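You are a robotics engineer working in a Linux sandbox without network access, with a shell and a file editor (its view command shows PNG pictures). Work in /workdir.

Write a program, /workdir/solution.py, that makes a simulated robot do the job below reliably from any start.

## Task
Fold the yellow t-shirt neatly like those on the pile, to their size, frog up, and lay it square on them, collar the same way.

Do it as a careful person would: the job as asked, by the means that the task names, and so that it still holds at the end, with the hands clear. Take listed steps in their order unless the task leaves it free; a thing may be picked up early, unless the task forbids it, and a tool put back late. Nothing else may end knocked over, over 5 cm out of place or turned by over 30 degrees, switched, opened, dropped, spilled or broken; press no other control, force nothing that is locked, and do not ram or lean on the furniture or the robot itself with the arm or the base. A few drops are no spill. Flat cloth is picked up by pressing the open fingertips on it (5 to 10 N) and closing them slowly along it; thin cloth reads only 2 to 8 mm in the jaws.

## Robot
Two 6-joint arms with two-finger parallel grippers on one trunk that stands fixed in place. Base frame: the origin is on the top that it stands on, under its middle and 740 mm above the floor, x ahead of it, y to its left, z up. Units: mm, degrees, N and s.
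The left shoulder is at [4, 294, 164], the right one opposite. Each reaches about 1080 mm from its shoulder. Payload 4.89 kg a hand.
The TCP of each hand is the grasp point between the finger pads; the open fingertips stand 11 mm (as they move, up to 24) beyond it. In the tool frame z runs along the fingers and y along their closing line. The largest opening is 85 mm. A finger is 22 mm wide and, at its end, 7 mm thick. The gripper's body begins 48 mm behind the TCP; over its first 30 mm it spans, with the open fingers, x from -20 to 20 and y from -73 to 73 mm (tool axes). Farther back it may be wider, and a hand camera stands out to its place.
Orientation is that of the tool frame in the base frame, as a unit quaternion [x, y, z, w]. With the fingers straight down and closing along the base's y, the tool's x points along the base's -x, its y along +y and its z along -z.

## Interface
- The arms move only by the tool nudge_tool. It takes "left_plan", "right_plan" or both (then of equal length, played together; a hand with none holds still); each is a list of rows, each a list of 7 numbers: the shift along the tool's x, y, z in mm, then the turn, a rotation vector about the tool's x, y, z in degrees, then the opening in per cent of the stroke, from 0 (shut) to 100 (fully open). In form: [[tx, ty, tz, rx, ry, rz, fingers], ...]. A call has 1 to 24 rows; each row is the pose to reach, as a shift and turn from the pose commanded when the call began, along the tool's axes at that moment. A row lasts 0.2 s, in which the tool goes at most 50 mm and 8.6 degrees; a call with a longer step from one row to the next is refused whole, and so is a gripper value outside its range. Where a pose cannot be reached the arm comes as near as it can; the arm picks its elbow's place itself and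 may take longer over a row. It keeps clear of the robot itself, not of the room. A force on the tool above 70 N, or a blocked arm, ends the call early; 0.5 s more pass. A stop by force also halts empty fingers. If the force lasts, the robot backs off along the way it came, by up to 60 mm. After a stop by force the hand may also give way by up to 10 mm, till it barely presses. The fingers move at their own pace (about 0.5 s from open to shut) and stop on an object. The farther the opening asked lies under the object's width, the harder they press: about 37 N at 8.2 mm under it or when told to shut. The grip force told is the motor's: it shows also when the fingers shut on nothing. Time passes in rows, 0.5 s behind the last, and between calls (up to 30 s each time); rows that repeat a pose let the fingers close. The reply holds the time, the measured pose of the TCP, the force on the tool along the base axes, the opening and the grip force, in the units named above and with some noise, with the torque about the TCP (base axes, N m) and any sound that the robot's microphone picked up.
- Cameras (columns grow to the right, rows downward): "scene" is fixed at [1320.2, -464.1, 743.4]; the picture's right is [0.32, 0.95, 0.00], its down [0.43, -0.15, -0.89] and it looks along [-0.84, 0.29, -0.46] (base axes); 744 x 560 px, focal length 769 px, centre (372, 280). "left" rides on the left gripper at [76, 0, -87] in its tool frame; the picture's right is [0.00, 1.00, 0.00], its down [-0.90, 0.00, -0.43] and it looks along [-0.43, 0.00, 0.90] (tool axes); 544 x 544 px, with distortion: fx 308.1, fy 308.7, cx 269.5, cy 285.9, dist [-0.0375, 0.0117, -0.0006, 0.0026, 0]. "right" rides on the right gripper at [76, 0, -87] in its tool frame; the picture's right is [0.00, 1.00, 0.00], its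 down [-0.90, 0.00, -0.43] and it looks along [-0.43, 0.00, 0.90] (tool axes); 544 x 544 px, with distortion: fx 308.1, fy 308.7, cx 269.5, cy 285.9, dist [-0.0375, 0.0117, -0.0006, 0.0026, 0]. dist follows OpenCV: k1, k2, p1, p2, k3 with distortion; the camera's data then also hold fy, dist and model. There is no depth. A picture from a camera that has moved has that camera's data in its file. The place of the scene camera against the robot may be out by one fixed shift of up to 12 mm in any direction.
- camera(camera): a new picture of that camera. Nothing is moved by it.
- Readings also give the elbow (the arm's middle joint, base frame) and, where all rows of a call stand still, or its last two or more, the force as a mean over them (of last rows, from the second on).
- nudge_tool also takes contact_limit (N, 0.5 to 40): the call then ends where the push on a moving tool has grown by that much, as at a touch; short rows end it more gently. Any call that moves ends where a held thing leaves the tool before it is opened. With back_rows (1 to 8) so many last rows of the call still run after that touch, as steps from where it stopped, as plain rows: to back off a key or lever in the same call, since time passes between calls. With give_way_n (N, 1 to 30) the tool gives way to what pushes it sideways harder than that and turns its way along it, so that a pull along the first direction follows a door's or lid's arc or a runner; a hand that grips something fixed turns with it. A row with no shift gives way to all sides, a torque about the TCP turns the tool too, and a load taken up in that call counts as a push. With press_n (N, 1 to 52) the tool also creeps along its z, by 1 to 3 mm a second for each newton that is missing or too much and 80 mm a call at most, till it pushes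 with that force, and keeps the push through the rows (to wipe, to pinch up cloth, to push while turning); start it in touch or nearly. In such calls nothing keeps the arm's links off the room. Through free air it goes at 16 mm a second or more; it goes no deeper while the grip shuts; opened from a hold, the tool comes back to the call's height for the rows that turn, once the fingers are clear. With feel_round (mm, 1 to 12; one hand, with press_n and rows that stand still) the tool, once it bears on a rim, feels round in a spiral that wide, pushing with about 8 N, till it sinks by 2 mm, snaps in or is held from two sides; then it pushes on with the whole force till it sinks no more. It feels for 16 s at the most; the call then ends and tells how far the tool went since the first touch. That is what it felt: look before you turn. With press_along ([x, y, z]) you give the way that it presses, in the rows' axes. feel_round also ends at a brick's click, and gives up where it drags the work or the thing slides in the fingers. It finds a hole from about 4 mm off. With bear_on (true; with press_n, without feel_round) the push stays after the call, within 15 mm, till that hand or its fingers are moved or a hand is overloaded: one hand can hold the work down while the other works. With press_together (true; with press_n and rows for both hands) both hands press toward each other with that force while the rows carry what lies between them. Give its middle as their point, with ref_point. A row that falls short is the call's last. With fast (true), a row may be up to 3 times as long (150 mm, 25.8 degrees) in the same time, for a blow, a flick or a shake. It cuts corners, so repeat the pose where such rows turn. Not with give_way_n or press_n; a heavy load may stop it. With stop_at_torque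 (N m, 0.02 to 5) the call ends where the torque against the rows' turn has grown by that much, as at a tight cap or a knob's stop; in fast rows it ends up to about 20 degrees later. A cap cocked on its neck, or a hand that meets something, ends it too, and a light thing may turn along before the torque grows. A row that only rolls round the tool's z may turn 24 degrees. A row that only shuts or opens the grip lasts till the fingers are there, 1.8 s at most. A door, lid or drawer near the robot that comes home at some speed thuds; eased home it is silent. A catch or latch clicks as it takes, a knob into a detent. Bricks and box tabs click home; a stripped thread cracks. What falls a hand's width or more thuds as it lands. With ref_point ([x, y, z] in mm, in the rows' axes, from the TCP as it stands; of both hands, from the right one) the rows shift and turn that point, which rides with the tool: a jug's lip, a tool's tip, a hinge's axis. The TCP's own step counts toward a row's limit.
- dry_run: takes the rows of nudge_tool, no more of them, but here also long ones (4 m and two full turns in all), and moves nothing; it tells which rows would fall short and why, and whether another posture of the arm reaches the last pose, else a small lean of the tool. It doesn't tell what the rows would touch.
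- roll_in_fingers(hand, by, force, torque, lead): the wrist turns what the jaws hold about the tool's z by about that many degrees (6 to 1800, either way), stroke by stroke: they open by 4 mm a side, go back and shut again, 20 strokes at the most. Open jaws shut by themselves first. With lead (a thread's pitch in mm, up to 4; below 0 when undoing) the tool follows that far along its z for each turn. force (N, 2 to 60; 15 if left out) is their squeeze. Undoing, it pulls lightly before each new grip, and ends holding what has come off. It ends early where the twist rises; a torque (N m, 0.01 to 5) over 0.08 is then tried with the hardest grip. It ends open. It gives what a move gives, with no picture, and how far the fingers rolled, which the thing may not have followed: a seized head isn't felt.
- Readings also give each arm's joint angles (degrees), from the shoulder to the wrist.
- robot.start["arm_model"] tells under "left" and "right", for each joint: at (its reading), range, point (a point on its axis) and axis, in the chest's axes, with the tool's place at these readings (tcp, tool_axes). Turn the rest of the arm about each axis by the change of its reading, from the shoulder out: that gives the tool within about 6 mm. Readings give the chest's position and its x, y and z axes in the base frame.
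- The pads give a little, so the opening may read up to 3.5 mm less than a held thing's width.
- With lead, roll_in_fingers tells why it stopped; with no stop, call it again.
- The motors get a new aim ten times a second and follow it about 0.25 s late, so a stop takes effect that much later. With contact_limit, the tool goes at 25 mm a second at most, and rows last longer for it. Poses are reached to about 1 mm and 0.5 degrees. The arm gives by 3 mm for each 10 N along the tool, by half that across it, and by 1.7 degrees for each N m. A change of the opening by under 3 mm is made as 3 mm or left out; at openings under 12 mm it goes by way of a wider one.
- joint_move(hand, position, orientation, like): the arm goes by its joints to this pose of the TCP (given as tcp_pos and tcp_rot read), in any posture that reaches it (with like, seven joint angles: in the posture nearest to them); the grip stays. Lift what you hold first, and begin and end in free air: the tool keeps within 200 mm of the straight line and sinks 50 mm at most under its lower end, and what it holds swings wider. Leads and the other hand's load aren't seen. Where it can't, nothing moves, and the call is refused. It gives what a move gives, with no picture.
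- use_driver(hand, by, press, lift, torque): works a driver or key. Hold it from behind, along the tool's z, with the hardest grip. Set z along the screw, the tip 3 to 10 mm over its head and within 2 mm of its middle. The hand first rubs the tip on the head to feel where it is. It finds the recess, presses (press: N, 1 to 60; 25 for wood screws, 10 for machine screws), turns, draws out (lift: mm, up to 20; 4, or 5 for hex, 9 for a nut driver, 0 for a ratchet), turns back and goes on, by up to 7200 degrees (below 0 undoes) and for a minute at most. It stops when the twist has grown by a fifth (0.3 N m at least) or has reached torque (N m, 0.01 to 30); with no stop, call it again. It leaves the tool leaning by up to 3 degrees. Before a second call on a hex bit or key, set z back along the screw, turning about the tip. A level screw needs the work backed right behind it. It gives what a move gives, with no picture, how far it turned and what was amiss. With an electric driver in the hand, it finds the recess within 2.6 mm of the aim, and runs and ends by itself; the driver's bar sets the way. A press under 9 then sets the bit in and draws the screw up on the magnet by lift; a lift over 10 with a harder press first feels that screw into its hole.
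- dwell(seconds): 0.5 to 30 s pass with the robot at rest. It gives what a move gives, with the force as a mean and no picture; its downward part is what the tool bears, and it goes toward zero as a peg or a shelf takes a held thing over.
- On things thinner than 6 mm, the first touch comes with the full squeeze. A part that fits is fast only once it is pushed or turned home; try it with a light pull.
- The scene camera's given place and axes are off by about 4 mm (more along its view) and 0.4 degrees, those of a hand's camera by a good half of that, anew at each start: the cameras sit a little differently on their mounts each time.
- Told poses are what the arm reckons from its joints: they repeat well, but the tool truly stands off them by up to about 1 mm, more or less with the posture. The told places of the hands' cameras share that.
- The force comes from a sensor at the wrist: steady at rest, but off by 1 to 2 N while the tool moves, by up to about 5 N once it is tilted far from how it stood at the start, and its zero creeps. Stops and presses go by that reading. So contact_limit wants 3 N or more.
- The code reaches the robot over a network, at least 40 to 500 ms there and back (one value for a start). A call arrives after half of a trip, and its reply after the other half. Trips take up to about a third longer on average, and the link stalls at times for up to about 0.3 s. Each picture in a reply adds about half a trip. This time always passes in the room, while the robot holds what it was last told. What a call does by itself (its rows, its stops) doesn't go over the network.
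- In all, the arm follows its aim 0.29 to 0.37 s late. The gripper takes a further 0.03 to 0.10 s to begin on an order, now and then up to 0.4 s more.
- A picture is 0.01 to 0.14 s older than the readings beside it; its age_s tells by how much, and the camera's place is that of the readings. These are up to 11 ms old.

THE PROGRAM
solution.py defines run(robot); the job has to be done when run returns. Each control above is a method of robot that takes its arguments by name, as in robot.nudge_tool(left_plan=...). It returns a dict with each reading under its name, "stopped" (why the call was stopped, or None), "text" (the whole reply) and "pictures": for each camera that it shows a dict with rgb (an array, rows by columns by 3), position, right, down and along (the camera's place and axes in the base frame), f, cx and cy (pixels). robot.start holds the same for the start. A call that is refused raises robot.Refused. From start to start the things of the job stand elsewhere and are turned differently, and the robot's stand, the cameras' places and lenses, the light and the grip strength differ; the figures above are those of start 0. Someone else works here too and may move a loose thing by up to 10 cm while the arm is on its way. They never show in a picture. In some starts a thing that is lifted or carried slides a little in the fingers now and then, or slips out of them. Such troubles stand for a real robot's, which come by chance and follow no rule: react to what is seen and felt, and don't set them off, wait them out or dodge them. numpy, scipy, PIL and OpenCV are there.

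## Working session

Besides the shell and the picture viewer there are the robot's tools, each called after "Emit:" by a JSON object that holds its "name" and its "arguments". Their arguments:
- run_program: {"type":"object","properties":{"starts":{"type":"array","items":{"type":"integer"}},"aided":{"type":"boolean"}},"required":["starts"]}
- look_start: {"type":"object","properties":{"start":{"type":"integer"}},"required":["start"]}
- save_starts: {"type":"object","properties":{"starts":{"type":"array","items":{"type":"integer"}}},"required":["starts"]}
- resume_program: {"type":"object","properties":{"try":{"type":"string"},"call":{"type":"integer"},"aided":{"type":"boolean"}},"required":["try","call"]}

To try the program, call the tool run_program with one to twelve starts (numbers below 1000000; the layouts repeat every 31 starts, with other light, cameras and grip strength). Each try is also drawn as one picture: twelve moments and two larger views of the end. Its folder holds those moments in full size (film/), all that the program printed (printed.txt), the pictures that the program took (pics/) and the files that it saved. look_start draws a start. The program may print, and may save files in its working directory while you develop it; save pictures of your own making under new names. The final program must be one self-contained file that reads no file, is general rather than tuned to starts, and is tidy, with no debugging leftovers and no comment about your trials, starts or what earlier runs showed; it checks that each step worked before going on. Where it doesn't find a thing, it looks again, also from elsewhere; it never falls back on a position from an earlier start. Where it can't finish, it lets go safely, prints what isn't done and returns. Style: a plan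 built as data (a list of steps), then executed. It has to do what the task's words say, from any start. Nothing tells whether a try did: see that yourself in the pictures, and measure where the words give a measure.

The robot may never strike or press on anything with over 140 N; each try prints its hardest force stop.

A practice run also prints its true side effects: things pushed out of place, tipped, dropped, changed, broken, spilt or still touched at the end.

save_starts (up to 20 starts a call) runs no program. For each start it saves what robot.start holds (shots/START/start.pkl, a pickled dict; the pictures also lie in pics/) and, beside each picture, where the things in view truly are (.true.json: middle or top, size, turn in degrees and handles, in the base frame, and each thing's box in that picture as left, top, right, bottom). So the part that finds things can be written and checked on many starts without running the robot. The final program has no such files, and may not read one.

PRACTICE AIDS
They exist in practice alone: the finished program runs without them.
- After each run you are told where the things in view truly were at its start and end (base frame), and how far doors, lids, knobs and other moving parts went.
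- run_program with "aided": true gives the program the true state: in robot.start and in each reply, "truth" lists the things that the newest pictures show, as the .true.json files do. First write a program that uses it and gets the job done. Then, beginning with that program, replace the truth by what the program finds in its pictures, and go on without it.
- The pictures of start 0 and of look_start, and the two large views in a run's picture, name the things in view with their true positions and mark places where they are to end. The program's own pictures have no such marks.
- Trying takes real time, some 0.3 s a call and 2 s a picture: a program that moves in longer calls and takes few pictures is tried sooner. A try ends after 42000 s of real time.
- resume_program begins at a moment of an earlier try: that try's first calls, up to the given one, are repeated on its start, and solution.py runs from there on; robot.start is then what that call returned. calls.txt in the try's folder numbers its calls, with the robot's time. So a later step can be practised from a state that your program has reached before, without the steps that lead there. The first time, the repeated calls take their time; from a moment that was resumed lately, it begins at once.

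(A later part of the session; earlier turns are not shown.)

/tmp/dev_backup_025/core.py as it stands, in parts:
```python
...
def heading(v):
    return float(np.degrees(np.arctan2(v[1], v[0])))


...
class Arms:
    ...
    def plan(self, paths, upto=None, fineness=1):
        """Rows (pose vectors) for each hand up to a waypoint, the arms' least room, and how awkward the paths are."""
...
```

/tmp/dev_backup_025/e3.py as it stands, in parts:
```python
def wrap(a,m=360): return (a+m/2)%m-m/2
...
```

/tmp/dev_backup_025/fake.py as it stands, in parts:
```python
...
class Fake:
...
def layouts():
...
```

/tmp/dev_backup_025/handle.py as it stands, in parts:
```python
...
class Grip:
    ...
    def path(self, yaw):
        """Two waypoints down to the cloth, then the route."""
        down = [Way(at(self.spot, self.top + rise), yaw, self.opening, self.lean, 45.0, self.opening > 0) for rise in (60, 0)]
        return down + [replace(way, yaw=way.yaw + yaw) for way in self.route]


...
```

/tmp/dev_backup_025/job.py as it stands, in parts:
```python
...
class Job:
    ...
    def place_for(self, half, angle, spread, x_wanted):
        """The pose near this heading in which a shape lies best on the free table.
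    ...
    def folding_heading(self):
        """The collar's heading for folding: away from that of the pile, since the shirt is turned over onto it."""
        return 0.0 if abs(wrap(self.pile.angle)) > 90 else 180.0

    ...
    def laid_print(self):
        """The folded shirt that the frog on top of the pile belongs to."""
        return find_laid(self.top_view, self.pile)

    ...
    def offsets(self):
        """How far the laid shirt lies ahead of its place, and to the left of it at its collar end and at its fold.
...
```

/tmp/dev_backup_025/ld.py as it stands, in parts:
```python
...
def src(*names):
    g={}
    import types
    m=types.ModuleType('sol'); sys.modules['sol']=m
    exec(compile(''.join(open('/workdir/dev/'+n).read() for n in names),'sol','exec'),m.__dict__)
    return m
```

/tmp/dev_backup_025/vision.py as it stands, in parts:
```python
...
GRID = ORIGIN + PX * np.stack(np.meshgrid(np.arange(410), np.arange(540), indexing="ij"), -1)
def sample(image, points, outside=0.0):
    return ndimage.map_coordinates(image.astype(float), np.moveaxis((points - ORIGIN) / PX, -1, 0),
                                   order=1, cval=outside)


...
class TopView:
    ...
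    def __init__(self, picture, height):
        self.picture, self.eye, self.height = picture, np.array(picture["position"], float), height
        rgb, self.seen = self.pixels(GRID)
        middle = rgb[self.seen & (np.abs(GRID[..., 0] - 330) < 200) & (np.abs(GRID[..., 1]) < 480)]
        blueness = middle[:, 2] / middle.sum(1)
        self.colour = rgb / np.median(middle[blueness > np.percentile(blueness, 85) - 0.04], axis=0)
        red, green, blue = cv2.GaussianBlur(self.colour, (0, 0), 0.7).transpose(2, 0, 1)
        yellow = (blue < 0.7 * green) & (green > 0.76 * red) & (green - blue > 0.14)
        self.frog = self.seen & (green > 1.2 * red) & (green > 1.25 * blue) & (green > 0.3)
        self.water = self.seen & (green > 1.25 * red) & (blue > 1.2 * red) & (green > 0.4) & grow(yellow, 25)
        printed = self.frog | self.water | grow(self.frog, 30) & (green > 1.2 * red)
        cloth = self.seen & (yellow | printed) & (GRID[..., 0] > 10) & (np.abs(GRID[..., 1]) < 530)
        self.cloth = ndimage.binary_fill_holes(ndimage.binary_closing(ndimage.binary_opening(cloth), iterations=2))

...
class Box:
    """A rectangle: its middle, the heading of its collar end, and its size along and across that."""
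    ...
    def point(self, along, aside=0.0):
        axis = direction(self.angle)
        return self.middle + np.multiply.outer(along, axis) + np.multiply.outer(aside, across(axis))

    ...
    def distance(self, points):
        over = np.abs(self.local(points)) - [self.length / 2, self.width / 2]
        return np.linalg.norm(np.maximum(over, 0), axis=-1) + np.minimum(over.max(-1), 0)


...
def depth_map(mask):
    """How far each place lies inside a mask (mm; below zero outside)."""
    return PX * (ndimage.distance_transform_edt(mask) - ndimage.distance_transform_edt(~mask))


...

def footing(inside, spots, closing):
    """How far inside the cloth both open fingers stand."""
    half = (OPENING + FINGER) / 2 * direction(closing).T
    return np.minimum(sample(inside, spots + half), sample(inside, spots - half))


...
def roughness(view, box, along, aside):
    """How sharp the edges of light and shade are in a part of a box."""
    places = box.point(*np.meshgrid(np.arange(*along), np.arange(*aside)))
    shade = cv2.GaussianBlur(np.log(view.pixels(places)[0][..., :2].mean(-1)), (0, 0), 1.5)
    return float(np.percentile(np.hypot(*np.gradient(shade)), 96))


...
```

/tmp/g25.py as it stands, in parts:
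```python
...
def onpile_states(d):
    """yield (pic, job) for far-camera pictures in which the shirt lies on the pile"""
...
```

```bash
cd /workdir; cat dev/core.py
```

```text
import itertools
import re
from dataclasses import dataclass, replace
from typing import Callable

import cv2
import numpy as np
from scipy import ndimage, optimize
from scipy.spatial.transform import Rotation

HANDS = ("left", "right")
SIDE = {"left": 1.0, "right": -1.0}
DOWN = np.diag([-1.0, 1.0, -1.0])
UP = np.array([0.0, 0.0, 1.0])
TIP = 24.0            # shut fingertips beyond the TCP
STROKE = 85.0
FINGER = 7.0          # a fingertip's thickness
OPENING = 32.0        # a pinch starts from this opening
RUB = 2.0             # fingers that move a little as they shut do not stick to the table
WALL = 550.0          # the hands stay over their own table, and so do the elbows where a wall stands
LOW = 310.0           # what stands on a table ahead may be this high
MOST_LEAN = 64.0
LEAST_ROOM = -15.0    # the arm model errs on the safe side by about this much
ROW_MM, ROW_DEG = 48.0, 8.0
CLOTH_ROWS, FREE_ROWS = 12, 21       # rows in one call, with the hands on the cloth and clear of it


class Setback(Exception):
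    """A move did not go as planned."""


# ---------------------------------------------------------------- geometry

def unit(v):
    v = np.asarray(v, float)
    return v / max(np.linalg.norm(v), 1e-9)


def heading(v):
    return float(np.degrees(np.arctan2(v[1], v[0])))


def direction(angle):
    return np.array([np.cos(np.radians(angle)), np.sin(np.radians(angle))])


def across(v):
    return np.array([-v[1], v[0]])


def wrap(angle, period=360.0):
    return (angle + period / 2) % period - period / 2


def at(xy, z):
    return np.array([xy[0], xy[1], z], float)


def tool_axes(yaw, lean):
    """Tool frames for yaws and leans (degrees that the wrist leans along x and y)."""
    lean = np.atleast_2d(lean)
    tilt = Rotation.from_rotvec(np.c_[-lean[:, 1], lean[:, 0], np.zeros(len(lean))], degrees=True)
    return (tilt * Rotation.from_rotvec(np.multiply.outer(yaw, UP), degrees=True)).as_matrix() @ DOWN


def tcp_offset(axes, opening):
    """From the place between the fingertips, at the height of their lowest corner, to the TCP."""
    dip = 11 * np.abs(axes[..., 2, 0]) + (opening / 2 + FINGER) * np.abs(axes[..., 2, 1])
    return np.multiply.outer(dip, UP) - TIP * axes[..., 2]


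def yaw_and_lean(axes):
    back = -axes[:, 2]
    lean = unit(back[:2]) * np.degrees(np.arccos(np.clip(back[2], -1, 1)))
    level = DOWN @ tool_axes(0.0, lean)[0].T @ axes
    return heading(-level[:2, 0]), lean


# ---------------------------------------------------------------- arm model

TOOL_BALLS = np.array([[0, 0, -185, 48], [0, 0, -130, 52], [0, 0, -75, 40], [0, 42, -50, 24],
                       [0, -42, -50, 24], [82, 0, -110, 30], [-38, 0, -85, 24], [0, 0, -260, 50]], float)
RADII = np.r_[92, 88, 58, 62, 72, 76, 66, 50, 52, 60, 56, 48, TOOL_BALLS[:, 3], 16, 16]
ELBOW, WRIST = 6, 9
MAST = np.array([[25, 0, 65, 47]] + [[-0.24 * z + 12, 0, z, 22] for z in range(130, 900, 50)], float)


@dataclass
class Space:
    """How far each elbow may go to its side, and how far ahead the arms may go low down."""
    side: dict
    front: float = 2000.0


def gaps(a, radii_a, b, radii_b):
    """Least gap between two sets of balls, for each pose of the first."""
    apart = np.linalg.norm(a[:, :, None] - b, axis=-1)
    return (apart - radii_a[:, None] - radii_b).min(axis=(1, 2))


def arm_balls(hand, tip, yaw, lean, opening, space):
    """Balls that cover the arm in these tool poses, and its room (mm) to each of its limits."""
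    s = SIDE[hand]
    base = np.array([60.0, 420.0 * s, 164.0])
    axes = tool_axes(yaw, lean)
    z = axes[:, :, 2]
    tcp = tip - TIP * z
    hub = tcp - 242 * z - base
    radius = np.hypot(hub[:, 0], hub[:, 1])
    turn = np.arctan2(hub[:, 1], hub[:, 0]) + s * np.arcsin(134 / np.maximum(radius, 135))
    out = np.c_[np.cos(turn), np.sin(turn), np.zeros(len(turn))]
    inward = -s * np.cross(UP, out)
    link = -s * np.cross(z, inward)
    link /= np.linalg.norm(link, axis=1, keepdims=True)
    wrist = hub - 100 * link
    far, high = (wrist * out).sum(1), wrist[:, 2]
    span = np.hypot(far, high)
    bend = np.arccos(np.clip((span ** 2 - 425 ** 2 - 392 ** 2) / (2 * 425 * 392), -1, 1))
    rise = np.arctan2(far, high) - np.arctan2(392 * np.sin(bend), 425 + 392 * np.cos(bend))
    roll = np.degrees(np.arctan2((np.cross(link, -axes[:, :, 0]) * z).sum(1), -(link * axes[:, :, 0]).sum(1)))
    upright_roll = np.degrees(turn) - yaw
    roll = upright_roll + wrap(roll - upright_roll)
    upper = 425 * (np.sin(rise)[:, None] * out + np.cos(rise)[:, None] * UP)
    elbow = upper + 7 * inward
    knuckle = wrist - 127 * inward
    links = [0 * upper - 100 * UP] + [138 * inward + upper * t for t in np.linspace(0, 1, 5)]
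    links += [elbow + (knuckle - elbow) * t for t in np.linspace(0, 1, 4)] + [wrist, hub]
    tool = np.r_[TOOL_BALLS[:, :3], [[0, sign * (opening / 2 + FINGER), 0] for sign in (1, -1)]]
    balls = np.concatenate([np.stack(links, 1) + base, tcp[:, None] + tool @ axes.transpose(0, 2, 1)], 1)
    wide = np.abs(balls[:, :, 1])
    to_wall = space.side[hand] - np.maximum(wide[:, ELBOW] + 18 + np.abs(out[:, :2]) @ [34, 62], wide[:, WRIST] + 72)
    room = np.stack([
        805 - span, span - 168, radius - 178, 3 * (168 - np.abs(roll)),
        np.maximum(space.front - balls[:, :, 0] - RADII, balls[:, :, 2] - RADII - LOW).min(1),
        np.minimum(to_wall, 2 * to_wall),
        (WALL - wide[:, WRIST + 1:] - RADII[WRIST + 1:]).min(1),
        (balls[:, WRIST:-2, 2] - RADII[WRIST:-2]).min(1) + 10,
        gaps(balls[:, 1:], RADII[1:], MAST[:, :3], MAST[:, 3]) - 5,
        gaps(balls[:, WRIST + 1:], RADII[WRIST + 1:], balls[:, None, :4], RADII[:4]) - 8], 1)
    return balls, room


def crowding(room, comfort=12.0):
    return (np.maximum(comfort - room, 0) ** 2).sum(-1)


# ---------------------------------------------------------------- motion

@dataclass
class Way:
    """A waypoint of one hand: fingertip place, yaw, opening (mm), lean, and how far the lean may differ."""
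    tip: np.ndarray
    yaw: float
    opening: float
    lean: tuple = (0.0, 0.0)
    slack: float = MOST_LEAN
    level: bool = False       # for a pinch: keep both fingertips at one height, and lean little
    speed: float = ROW_MM

    def vector(self):
        return np.r_[self.tip, self.yaw, self.opening, self.lean]

    def leans(self):
        if self.level:
            return self.lean + np.arange(-(self.slack // 5), self.slack // 5 + 1)[:, None] * 5 * direction(self.yaw)
        steps = np.arange(-(self.slack // 9), self.slack // 9 + 1) * 9
        grid = np.stack(np.meshgrid(steps, steps), -1).reshape(-1, 2)
        grid = self.lean + grid[np.hypot(*grid.T) <= self.slack]
        return grid[np.hypot(*grid.T) <= MOST_LEAN]


def refine(paths, fineness=1):
    """Cuts the hands' paths into short parts; returns the nodes and where the given waypoints lie among them."""
    nodes = {hand: [path[0]] for hand, path in paths.items()}
    marks = [0]
    for k in range(1, len(paths["left"])):
        steps = [np.abs(path[k].vector() - path[k - 1].vector()) for path in paths.values()]
        parts = fineness * (1 + int(max(max(np.linalg.norm(step[:3]) / 90, step[3] / 28) for step in steps)))
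        for hand, path in paths.items():
            a, b = path[k - 1], path[k]
            for t in np.arange(1, parts) / parts:
                v = a.vector() + t * (b.vector() - a.vector())
                free = MOST_LEAN if v[2] > 110 and max(a.slack, b.slack) > 0 else max(a.slack, b.slack)
                nodes[hand].append(Way(v[:3], v[3], v[4], v[5:], free, speed=b.speed))
            nodes[hand].append(b)
        marks.append(marks[-1] + parts)
    return nodes, marks


def gap_between(balls, others):
    return gaps(balls[:, 1:], RADII[1:], others[..., 1:, :], RADII[1:]) - 8


def room_along(poses, space):
    """For each of a run of poses of both hands, the arms' room to each of their limits."""
    (left, left_room), (right, right_room) = (
        arm_balls(hand, poses[hand][:, :3], poses[hand][:, 3], poses[hand][:, 5:], poses[hand][-1, 4], space) for hand in HANDS)
    return np.c_[left_room, right_room, gap_between(left, right[:, None])]


def choose_leans(nodes, space, largest_step=180.0):
    """Leans the tools along their paths so that both arms keep clear; returns the poses and how awkward they are."""
    options = {}
    for hand, ways in nodes.items():
        options[hand] = []
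        for way in ways:
            leans = way.leans()
            balls, room = arm_balls(hand, way.tip, way.yaw, leans, way.opening, space)
            extra = np.linalg.norm(leans - way.lean, axis=1)
            options[hand].append((leans, balls, crowding(room) + 0.05 * extra ** 2 + way.level * np.maximum(extra - 14, 0) ** 2))
    chosen, costs = {}, {}
    for hand, other in (HANDS, HANDS[::-1]) * 2:
        total, links = np.zeros(1), []
        for k, (leans, balls, cost) in enumerate(options[hand]):
            if other in chosen:
                cost = cost + crowding(gap_between(balls, options[other][k][1][chosen[other][k]])[:, None])
            change = np.linalg.norm(options[hand][max(k - 1, 0)][0][:, None] - leans, axis=-1)
            step = total[:, None] + 0.1 * change ** 2 + 100 * np.maximum(change - largest_step, 0) ** 2
            links.append(step.argmin(0))
            total = step.min(0) + cost
        picks, costs[hand] = [int(total.argmin())], total.min()
        for link in links[:0:-1]:
            picks.append(int(link[picks[-1]]))
        chosen[hand] = picks[::-1]
    poses = {hand: np.array([replace(way, lean=option[0][i]).vector()
                             for way, option, i in zip(nodes[hand], options[hand], chosen[hand])]) for hand in HANDS}
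    return poses, sum(costs.values())


class Arms:
    """Moves both hands through waypoints given in the base frame."""

    def __init__(self, robot):
        self.robot = robot
        self.reading = robot.start
        self.space = Space(dict.fromkeys(HANDS, WALL))
        self.pose = {}
        for hand in HANDS:
            self.pose[hand] = Way(np.zeros(3), 0.0, 0.0 if self.reading[hand + "_finger_force"] > 5 else self.width(hand))
            self.follow(hand, True)

    def time(self):
        return self.reading["t"] - self.robot.start["t"]

    def width(self, hand):
        return float(self.reading[hand + "_gripper_width"])

    def force(self, hand):
        return np.array(self.reading[hand + "_force"])

    def holds(self, hand):
        return self.width(hand) > 0.9

    def follow(self, hand, turned):
        """Brings the commanded pose, which the rows count from, in line with the reading."""
        way = self.pose[hand]
        axes = Rotation.from_quat(self.reading[hand + "_tcp_rot"]).as_matrix()
        yaw, lean = yaw_and_lean(axes)
        if turned or max(abs(wrap(yaw - way.yaw)), *np.abs(lean - way.lean)) > 2:
            way = replace(way, yaw=way.yaw + wrap(yaw - way.yaw), lean=lean)
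        axes = tool_axes(way.yaw, way.lean)[0]
        push = -self.force(hand) @ axes[:, 2]
        tcp = np.array(self.reading[hand + "_tcp_pos"]) + axes[:, 2] * (0.3 * push if push > 3 else 0)
        self.pose[hand] = replace(way, tip=tcp - tcp_offset(axes, way.opening))

    def here(self, hand):
        return replace(self.pose[hand], slack=0.0, level=False, speed=ROW_MM)

    def plan(self, paths, upto=None, fineness=1):
        """Rows (pose vectors) for each hand up to a waypoint, the arms' least room, and how awkward the paths are."""
        count = len(next(iter(paths.values())))
        full = {hand: [self.here(hand)] + list(paths.get(hand, [self.here(hand)] * count)) for hand in HANDS}
        nodes, marks = refine(full, fineness)
        poses, cost = choose_leans(nodes, self.space, 180.0 if fineness == 1 else 14.0)
        effort = np.zeros(marks[-1])
        for hand in paths:
            change = np.diff(poses[hand], axis=0)
            twist = (across(poses[hand][1:, 5:].T) * change[:, 5:].T).sum(0) / 110
            turn = np.hypot(np.abs(change[:, 3]) + np.abs(twist), np.hypot(*change[:, 5:].T))
            shift = np.linalg.norm(change[:, :3], axis=1) + 0.8 * np.hypot(*change[:, 5:].T)
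            effort = np.maximum.reduce([effort, turn / (ROW_DEG - 0.5), np.abs(change[:, 4]) / 40,
                                        shift / [way.speed for way in nodes[hand][1:]]])
        clock = np.r_[0, np.cumsum(effort + 1e-3)]
        times = np.concatenate([[0]] + [np.linspace(clock[a], clock[b], int(clock[b] - clock[a]) + 2)[1:]
                                        for a, b in zip(marks, marks[1:][:upto])])
        rows = {hand: np.stack([np.interp(times, clock, column) for column in poses[hand].T], 1) for hand in HANDS}
        room = room_along(rows, self.space)
        # a tight start does not count as long as it gets no tighter
        room = np.where(room > room[0] - 3, np.maximum(room, 5), room).min()
        plan = {hand: rows[hand][1:] for hand in paths}, room, cost / fineness + 10 * len(times) + 10 * min(room, 0) ** 2
        if room < -6 and fineness == 1:
            return max(plan, self.plan(paths, upto, 3), key=lambda option: option[1])
        return plan

    def relative(self, hand, poses):
        """Pose vectors as rows that count from the hand's commanded pose."""
        way = self.pose[hand]
        start = tool_axes(way.yaw, way.lean)[0]
        axes = tool_axes(poses[:, 3], poses[:, 5:])
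        shifts = (poses[:, :3] + tcp_offset(axes, poses[:, 4]) - way.tip - tcp_offset(start, way.opening)) @ start
        turns = Rotation.from_matrix(start.T @ axes).as_rotvec(degrees=True)
        return np.c_[shifts, turns, np.clip(poses[:, 4] / STROKE * 100, 0, 100)].round(3)

    def call(self, rows, **options):
        """Plays rows in one call; returns why it was stopped, if it was, and how many of the rows were played."""
        plans = {hand: self.relative(hand, poses) for hand, poses in rows.items()}
        leads = int(max(max(np.linalg.norm(plan[0, :3]) / 49.5, np.linalg.norm(plan[0, 3:6]) / 8.5) for plan in plans.values()))
        shares = np.c_[np.outer(np.arange(1, leads + 1) / (leads + 1), np.ones(6)), np.ones(leads)]
        played = len(next(iter(rows.values())))
        try:
            self.reading = self.robot.nudge_tool(
                **{hand + "_plan": np.r_[shares * plan[0], plan].tolist() for hand, plan in plans.items()}, **options)
            stopped = self.reading["stopped"]
        except self.robot.Refused as refusal:
            self.reading = self.robot.dwell(seconds=0.5)
            stopped = str(refusal)
        short = re.search(r"out of reach.*?row (\d+)", self.reading["text"])
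        if short:
            played = int(np.clip(int(short[1]) - leads, 1, played))
        for hand, poses in rows.items():
            v = poses[played - 1]
            shut = stopped and self.width(hand) < 15
            self.pose[hand] = Way(v[:3], v[3], 0.0 if shut else v[4], v[5:])
            self.follow(hand, bool(stopped or short))
            if not stopped and not options and np.linalg.norm(self.pose[hand].tip - v[:3]) > 40:
                stopped = "the %s hand fell short" % hand
        return stopped, played

    def send(self, rows, most=CLOTH_ROWS, **options):
        """Plays rows, going on past those that the arms only come near to; returns why they were stopped, if they were."""
        left, stopped = np.arange(len(next(iter(rows.values())))), None
        while len(left) and not stopped:
            part = np.array_split(left, -(-len(left) // most))[0]
            stopped, played = self.call({hand: poses[part] for hand, poses in rows.items()}, **options)
            left = left[played:]
        return stopped

    def pinch(self, hands, force):
        """Presses the open fingers on the cloth, gathers it between them and shuts them."""
        self.send({hand: np.array([self.pose[hand].vector()] * 3 + [self.closed(hand, 5 + self.pose[hand].opening / 5, RUB)])
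                   for hand in hands}, press_n=force)
        self.send({hand: np.array([self.closed(hand, 0.0, -RUB)] * 4) for hand in hands})
        if any(self.reading[hand + "_finger_force"] < 3 for hand in hands):
            self.reading = self.robot.dwell(seconds=0.5)

    def closed(self, hand, opening, rub):
        """The pose vector that closes a hand's fingers at the height it has, rubbing them a little sideways."""
        way = self.pose[hand]
        axes = tool_axes(way.yaw, way.lean)[0]
        shift = tcp_offset(axes, way.opening) - tcp_offset(axes, opening) + at(rub * direction(way.yaw), 0)
        return replace(way, tip=way.tip + shift, opening=opening).vector()

    def play(self, plan, **options):
        rows, room, _ = plan
        if room < LEAST_ROOM:
            raise Setback("the arms have no room for a move")
        stopped = self.send(rows, **options)
        if stopped and not ("contact_limit" in options and "as was asked" in stopped):
            raise Setback(stopped)

    def move(self, paths, upto=None, **options):
        self.play(self.plan(paths, upto), **options)

    def travel(self, paths):
        """Takes the empty hands to their paths and along them, one after the other where that gives more room."""
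        plans = [self.plan(paths)]
        if plans[0][1] < 5:
            for first, second in (HANDS, HANDS[::-1]):
                waiting = replace(self.here(second), slack=45.0 if self.pose[second].tip[2] > 60 else 0.0)
                plans.append(self.plan({first: paths[first][:1] + paths[first], second: [waiting] + paths[second]}))
            home = {hand: [Way(np.array([430.0, 290 * SIDE[hand], 300.0]), 0.0, self.pose[hand].opening)] for hand in HANDS}
            plans.append(self.plan({hand: home[hand] + paths[hand] for hand in HANDS}))
        self.play(min(plans, key=lambda plan: plan[2]), most=FREE_ROWS)

    def picture(self, camera):
        return self.robot.camera(camera=camera)["pictures"][camera]
```

```bash
cd /workdir; cat > /tmp/pl.py <<'EOF'
import sys; sys.path[:0]=['/tmp','/workdir/dev']
from fake import *
np.set_printoptions(precision=0,suppress=True,linewidth=250)
S=src('core.py','vision.py','handle.py','job.py')
for n,(p,sh,edge) in layouts().items():
    j=S.Job(Fake(n)); j.pile=S.Box(np.array(p[:2],float),p[2],214,182); j.side=np.sign(p[1]); j.edge=edge
    r=[]
    for extra in ([],[[200,190,-90]],[[214,205,-90],[128,188,-60]]):
        shape=np.c_[np.r_[S.SHIRT-[214,0],[(0,0)]],[20,20,20,-60,-60,10,-8,-60]]
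        if extra: shape=np.r_[shape,extra]
        m,t=j.place_for(shape,j.folding_heading(),25,410)
        b=S.Box(m,S.heading(t),428,302)
        d=j.pile.distance(b.point(np.array([200,200]),np.array([190,-190]))).min()
        r.append('%s %4.0f d%3.0f'%(m,S.heading(t),d))
    print(n,'B' if j.side<0 else 'A',np.array(p),edge,' | '.join(r))
EOF
python3 /tmp/pl.py
```

```text
0 A [307 285 214] 643 [420. -10.]    0 d195 | [420. -10.]    0 d195 | [420. -10.]    0 d195
1 B [ 163 -189    1] 700 [410.  50.]  175 d-24 | [415. 110.]  175 d 36 | [430. 100.]  170 d 45
2 B [ 314 -332  -17] 700 [410.  40.]  180 d 70 | [410.  40.]  180 d 70 | [410.  40.]  180 d 70
3 A [342. 301. 160.] 643 [415. -30.]    0 d198 | [415. -30.]    0 d198 | [415. -30.]    0 d198
4 A [309. 293. 162.] 643 [410.  -0.]    0 d211 | [410.  -0.]    0 d211 | [410.  -0.]    0 d211
5 A [372. 277. 175.] 600 [380. -30.]  -10 d150 | [380. -30.]  -10 d150 | [380. -30.]  -10 d150
6 A [284 313 202] 643 [410.   0.]    0 d208 | [410.   0.]    0 d208 | [410.   0.]    0 d208
7 A [212. 213. 155.] 545 [335. -80.]    0 d229 | [335. -80.]    0 d229 | [335. -80.]    0 d229
8 A [374. 317. 198.] 643 [410. -20.]    0 d141 | [410. -20.]    0 d141 | [410. -20.]    0 d141
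9 A [462. 187. 180.] 643 [ 420. -160.]  -10 d131 | [ 420. -160.]  -10 d131 | [ 420. -160.]  -10 d131
10 A [424. 325. 199.] 643 [420. -20.]    0 d123 | [420. -20.]    0 d123 | [420. -20.]    0 d123
11 A [403. 326. 196.] 643 [410. -20.]    0 d126 | [410. -20.]    0 d126 | [410. -20.]    0 d126
12 B [ 313. -224.   24.] 700 [390. 110.]  170 d137 | [410. 120.]  170 d138 | [410. 100.]  165 d144
13 A [428. 215. 212.] 643 [ 420. -100.]   -5 d141 | [ 420. -100.]   -5 d141 | [ 420. -100.]   -5 d141
14 A [403. 187. 174.] 643 [ 425. -120.]   -5 d145 | [ 425. -120.]   -5 d145 | [ 425. -120.]   -5 d145
15 B [ 285. -206.   27.] 700 [385. 140.]  170 d141 | [405. 130.]  165 d147 | [410. 130.]  165 d144
16 B [ 216. -214.  -23.] 700 [435.  40.] -175 d-33 | [430. 110.]  180 d 38 | [435. 110.]  175 d 50
17 B [ 274 -218   12] 700 [430.  90.] -165 d-22 | [410. 130.]  170 d120 | [410. 120.]  165 d133
18 A [415. 320. 193.] 643 [410. -30.]    0 d118 | [410. -30.]    0 d118 | [410. -30.]    0 d118
19 A [380. 233. 160.] 643 [410. -90.]    0 d155 | [410. -90.]    0 d155 | [410. -90.]    0 d155
20 A [268. 255. 196.] 545 [340. -40.]    0 d152 | [340. -40.]    0 d152 | [340. -40.]    0 d152
21 B [ 286 -324  -31] 700 [415.  40.]  180 d 49 | [415.  40.]  180 d 49 | [415.  40.]  180 d 49
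22 B [ 323 -313  -31] 700 [420.  70.]  180 d 83 | [420.  70.]  180 d 83 | [420.  70.]  180 d 83
23 A [294. 189. 184.] 643 [425. -90.]    0 d218 | [425. -90.]    0 d218 | [425. -90.]    0 d218
24 B [ 254 -268    8] 700 [435.  20.] -170 d-28 | [410. 100.]  175 d112 | [425. 100.]  175 d109
25 A [398. 250. 175.] 643 [420. -60.]   -5 d144 | [420. -60.]   -5 d144 | [420. -60.]   -5 d144
26 A [330. 169. 203.] 545 [ 320. -130.]  -10 d135 | [ 320. -130.]  -10 d135 | [ 320. -130.]  -10 d135
27 A [417. 209. 167.] 700 [ 430. -110.]   -5 d149 | [ 430. -110.]   -5 d149 | [ 430. -110.]   -5 d149
28 A [435. 227. 163.] 700 [445. -90.]   -5 d151 | [445. -90.]   -5 d151 | [445. -90.]   -5 d151
29 B [ 281. -239.   -3.] 700 [410. 120.]  175 d 91 | [420. 120.]  175 d 92 | [420. 110.]  170 d101
30 B [ 278 -316   21] 700 [410.  60.]  175 d130 | [410.  60.]  175 d130 | [410.  60.]  175 d130
```

```bash
cd /workdir; python3 - <<'EOF'
import re
def sub(path,a,b,n=1):
    s=open(path).read(); assert s.count(a)==n,(path,a,s.count(a)); open(path,'w').write(s.replace(a,b))
V='dev/vision.py'; J='dev/job.py'; P='dev/plan.py'
sub(V,'''        printed = self.frog |''','''        self.white = self.seen & (blue > 0.8 * green) & (red > 0.85 * green)
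        printed = self.frog |''')
sub(V,'''def footing(inside''','''def eye_slant(view, laid):
    """How far the line of the frog's eyes is turned against a folded shirt's own."""
    eyes = GRID[view.white & (laid.distance(GRID) < -45)]
    if len(eyes) < 60:
        return 0.0
    return wrap(heading(np.linalg.svd(eyes - eyes.mean(0))[2][0]) - 90 - laid.angle, 180)


def footing(inside''')
sub(V,'''    """How sharp the edges of light and shade are in a part of a box."""''','''    """How sharp the edges of light and shade are on the cloth in a part of a box."""''')
sub(V,'''    return float(np.percentile(np.hypot(*np.gradient(shade)), 96))''','''    return float(np.percentile(np.hypot(*np.gradient(shade)) * (sample(depth_map(view.cloth), places) > 5), 96))''')
EOF
cat > /tmp/g26.py <<'EOF'
import sys; sys.path[:0]=['/tmp','/workdir/dev']
from g25 import *
import pickle
out=[]
for d in sys.argv[2:]:
    for g,j in onpile_states(d):
        L=j.laid_print(); sc=[S.roughness(j.top_view,L,(27,80),a) for a in ((-72,0),(0,72))]
        turn=S.wrap(L.angle-j.pile.angle); n=(j.top_view.white&(L.distance(S.GRID)<-45)).sum()
        print(d[9:],os.path.basename(g)[:3],'rough %.3f %.3f'%tuple(sc),'turn %5.1f eyes %5.1f n %d'%(turn,turn+S.eye_slant(j.top_view,L),n),np.round(j.offsets()),flush=True)
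        out.append((g,j.pile.middle,j.pile.angle,turn,turn+S.eye_slant(j.top_view,L)))
pickle.dump(out,open(sys.argv[1],'wb'))
EOF
python3 /tmp/g26.py /tmp/s25.pkl runs/025_* > /tmp/a.txt & python3 /tmp/g26.py /tmp/s24.pkl runs/024_* > /tmp/b.txt; wait; cat /tmp/a.txt /tmp/b.txt
```

```text
start228 229 rough 0.073 0.039 turn   4.3 eyes  14.6 n 127 [ 18.  -5. -20.]
start228 234 rough 0.051 0.033 turn   0.1 eyes   5.8 n 141 [ 6. -1. -5.]
start229 163 rough 0.046 0.061 turn  -3.6 eyes   9.1 n 153 [27. -5. -5.]
start229 168 rough 0.044 0.042 turn  -0.1 eyes   7.2 n 164 [ 9.  1. -5.]
start230 105 rough 0.131 0.132 turn  -1.8 eyes   1.0 n 144 [14. -2.  3.]
start230 111 rough 0.040 0.055 turn  -4.6 eyes  -0.7 n 154 [18. -5.  5.]
start231 149 rough 0.027 0.023 turn   8.2 eyes   2.7 n 184 [40. 17.  6.]
start231 155 rough 0.024 0.022 turn   3.5 eyes   3.0 n 188 [ 4. 10.  0.]
start232 117 rough 0.050 0.040 turn  -6.8 eyes -14.8 n 84 [18.  7. -1.]
start232 123 rough 0.049 0.038 turn  -9.4 eyes -11.9 n 113 [ 8.  2. -2.]
start232 131 rough 0.048 0.042 turn  -9.1 eyes -14.2 n 129 [ 8.  4. -2.]
start232 226 rough 0.049 0.033 turn  -1.8 eyes   0.9 n 169 [ 4. -1.  4.]
start234 104 rough 0.039 0.036 turn   3.1 eyes   1.1 n 165 [-13.  -3.  -7.]
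start234 111 rough 0.025 0.031 turn   3.2 eyes   1.8 n 167 [-10.  -3.  -7.]
start235 113 rough 0.044 0.037 turn   1.2 eyes  -2.9 n 148 [10.  3. -4.]
start236 094 rough 0.062 0.038 turn  -7.5 eyes  -2.2 n 166 [11. -6. 12.]
start236 100 rough 0.050 0.033 turn  -1.3 eyes   2.2 n 162 [ 9. -3.  2.]
start237 264 rough 0.068 0.043 turn   2.4 eyes  14.4 n 132 [ 22.   5. -12.]
start237 269 rough 0.056 0.037 turn  -0.4 eyes   6.2 n 150 [ 8.  7. -0.]
start238 118 rough 0.032 0.037 turn   3.6 eyes   5.1 n 161 [ 50.   7. -11.]
start238 124 rough 0.035 0.034 turn   0.0 eyes -10.1 n 150 [13.  1.  2.]
start239 159 rough 0.036 0.048 turn   6.1 eyes  11.2 n 162 [ 22.  -7. -22.]
start239 166 rough 0.033 0.045 turn  -3.6 eyes   3.7 n 145 [ 10. -10. -10.]
start239 172 rough 0.047 0.035 turn   1.4 eyes   2.9 n 156 [ 6.  0. -4.]
start239 276 rough 0.048 0.043 turn  -8.7 eyes  -7.6 n 115 [ 23. -10.   8.]
start239 284 rough 0.043 0.042 turn -10.0 eyes  -2.4 n 163 [ 10. -15.   1.]
start239 291 rough 0.039 0.042 turn -10.4 eyes  -5.4 n 168 [ 16. -15.   3.]
start239 299 rough 0.035 0.048 turn  -9.1 eyes  -4.6 n 172 [ 21. -12.   3.]
start239 305 rough 0.038 0.039 turn -12.6 eyes -12.2 n 176 [ 43. -11.  14.]
start239 313 rough 0.035 0.039 turn -10.3 eyes  -4.4 n 179 [ 13. -16.   2.]
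start217 108 rough 0.038 0.032 turn   3.1 eyes  -3.4 n 175 [-15.  -3.  -8.]
start217 114 rough 0.039 0.036 turn   2.8 eyes  -2.1 n 173 [-9. -1. -8.]
start217 120 rough 0.039 0.036 turn   3.5 eyes  -2.1 n 178 [-7.  0. -8.]
Traceback (most recent call last):
  File "/tmp/g26.py", line 6, in <module>
    for g,j in onpile_states(d):
               ~~~~~~~~~~~~~^^^
  File "/tmp/g25.py", line 12, in onpile_states
    j.pile=pile; j.side=np.sign(pile.middle[1])
                                ^^^^^^^^^^^
AttributeError: 'NoneType' object has no attribute 'middle'
```

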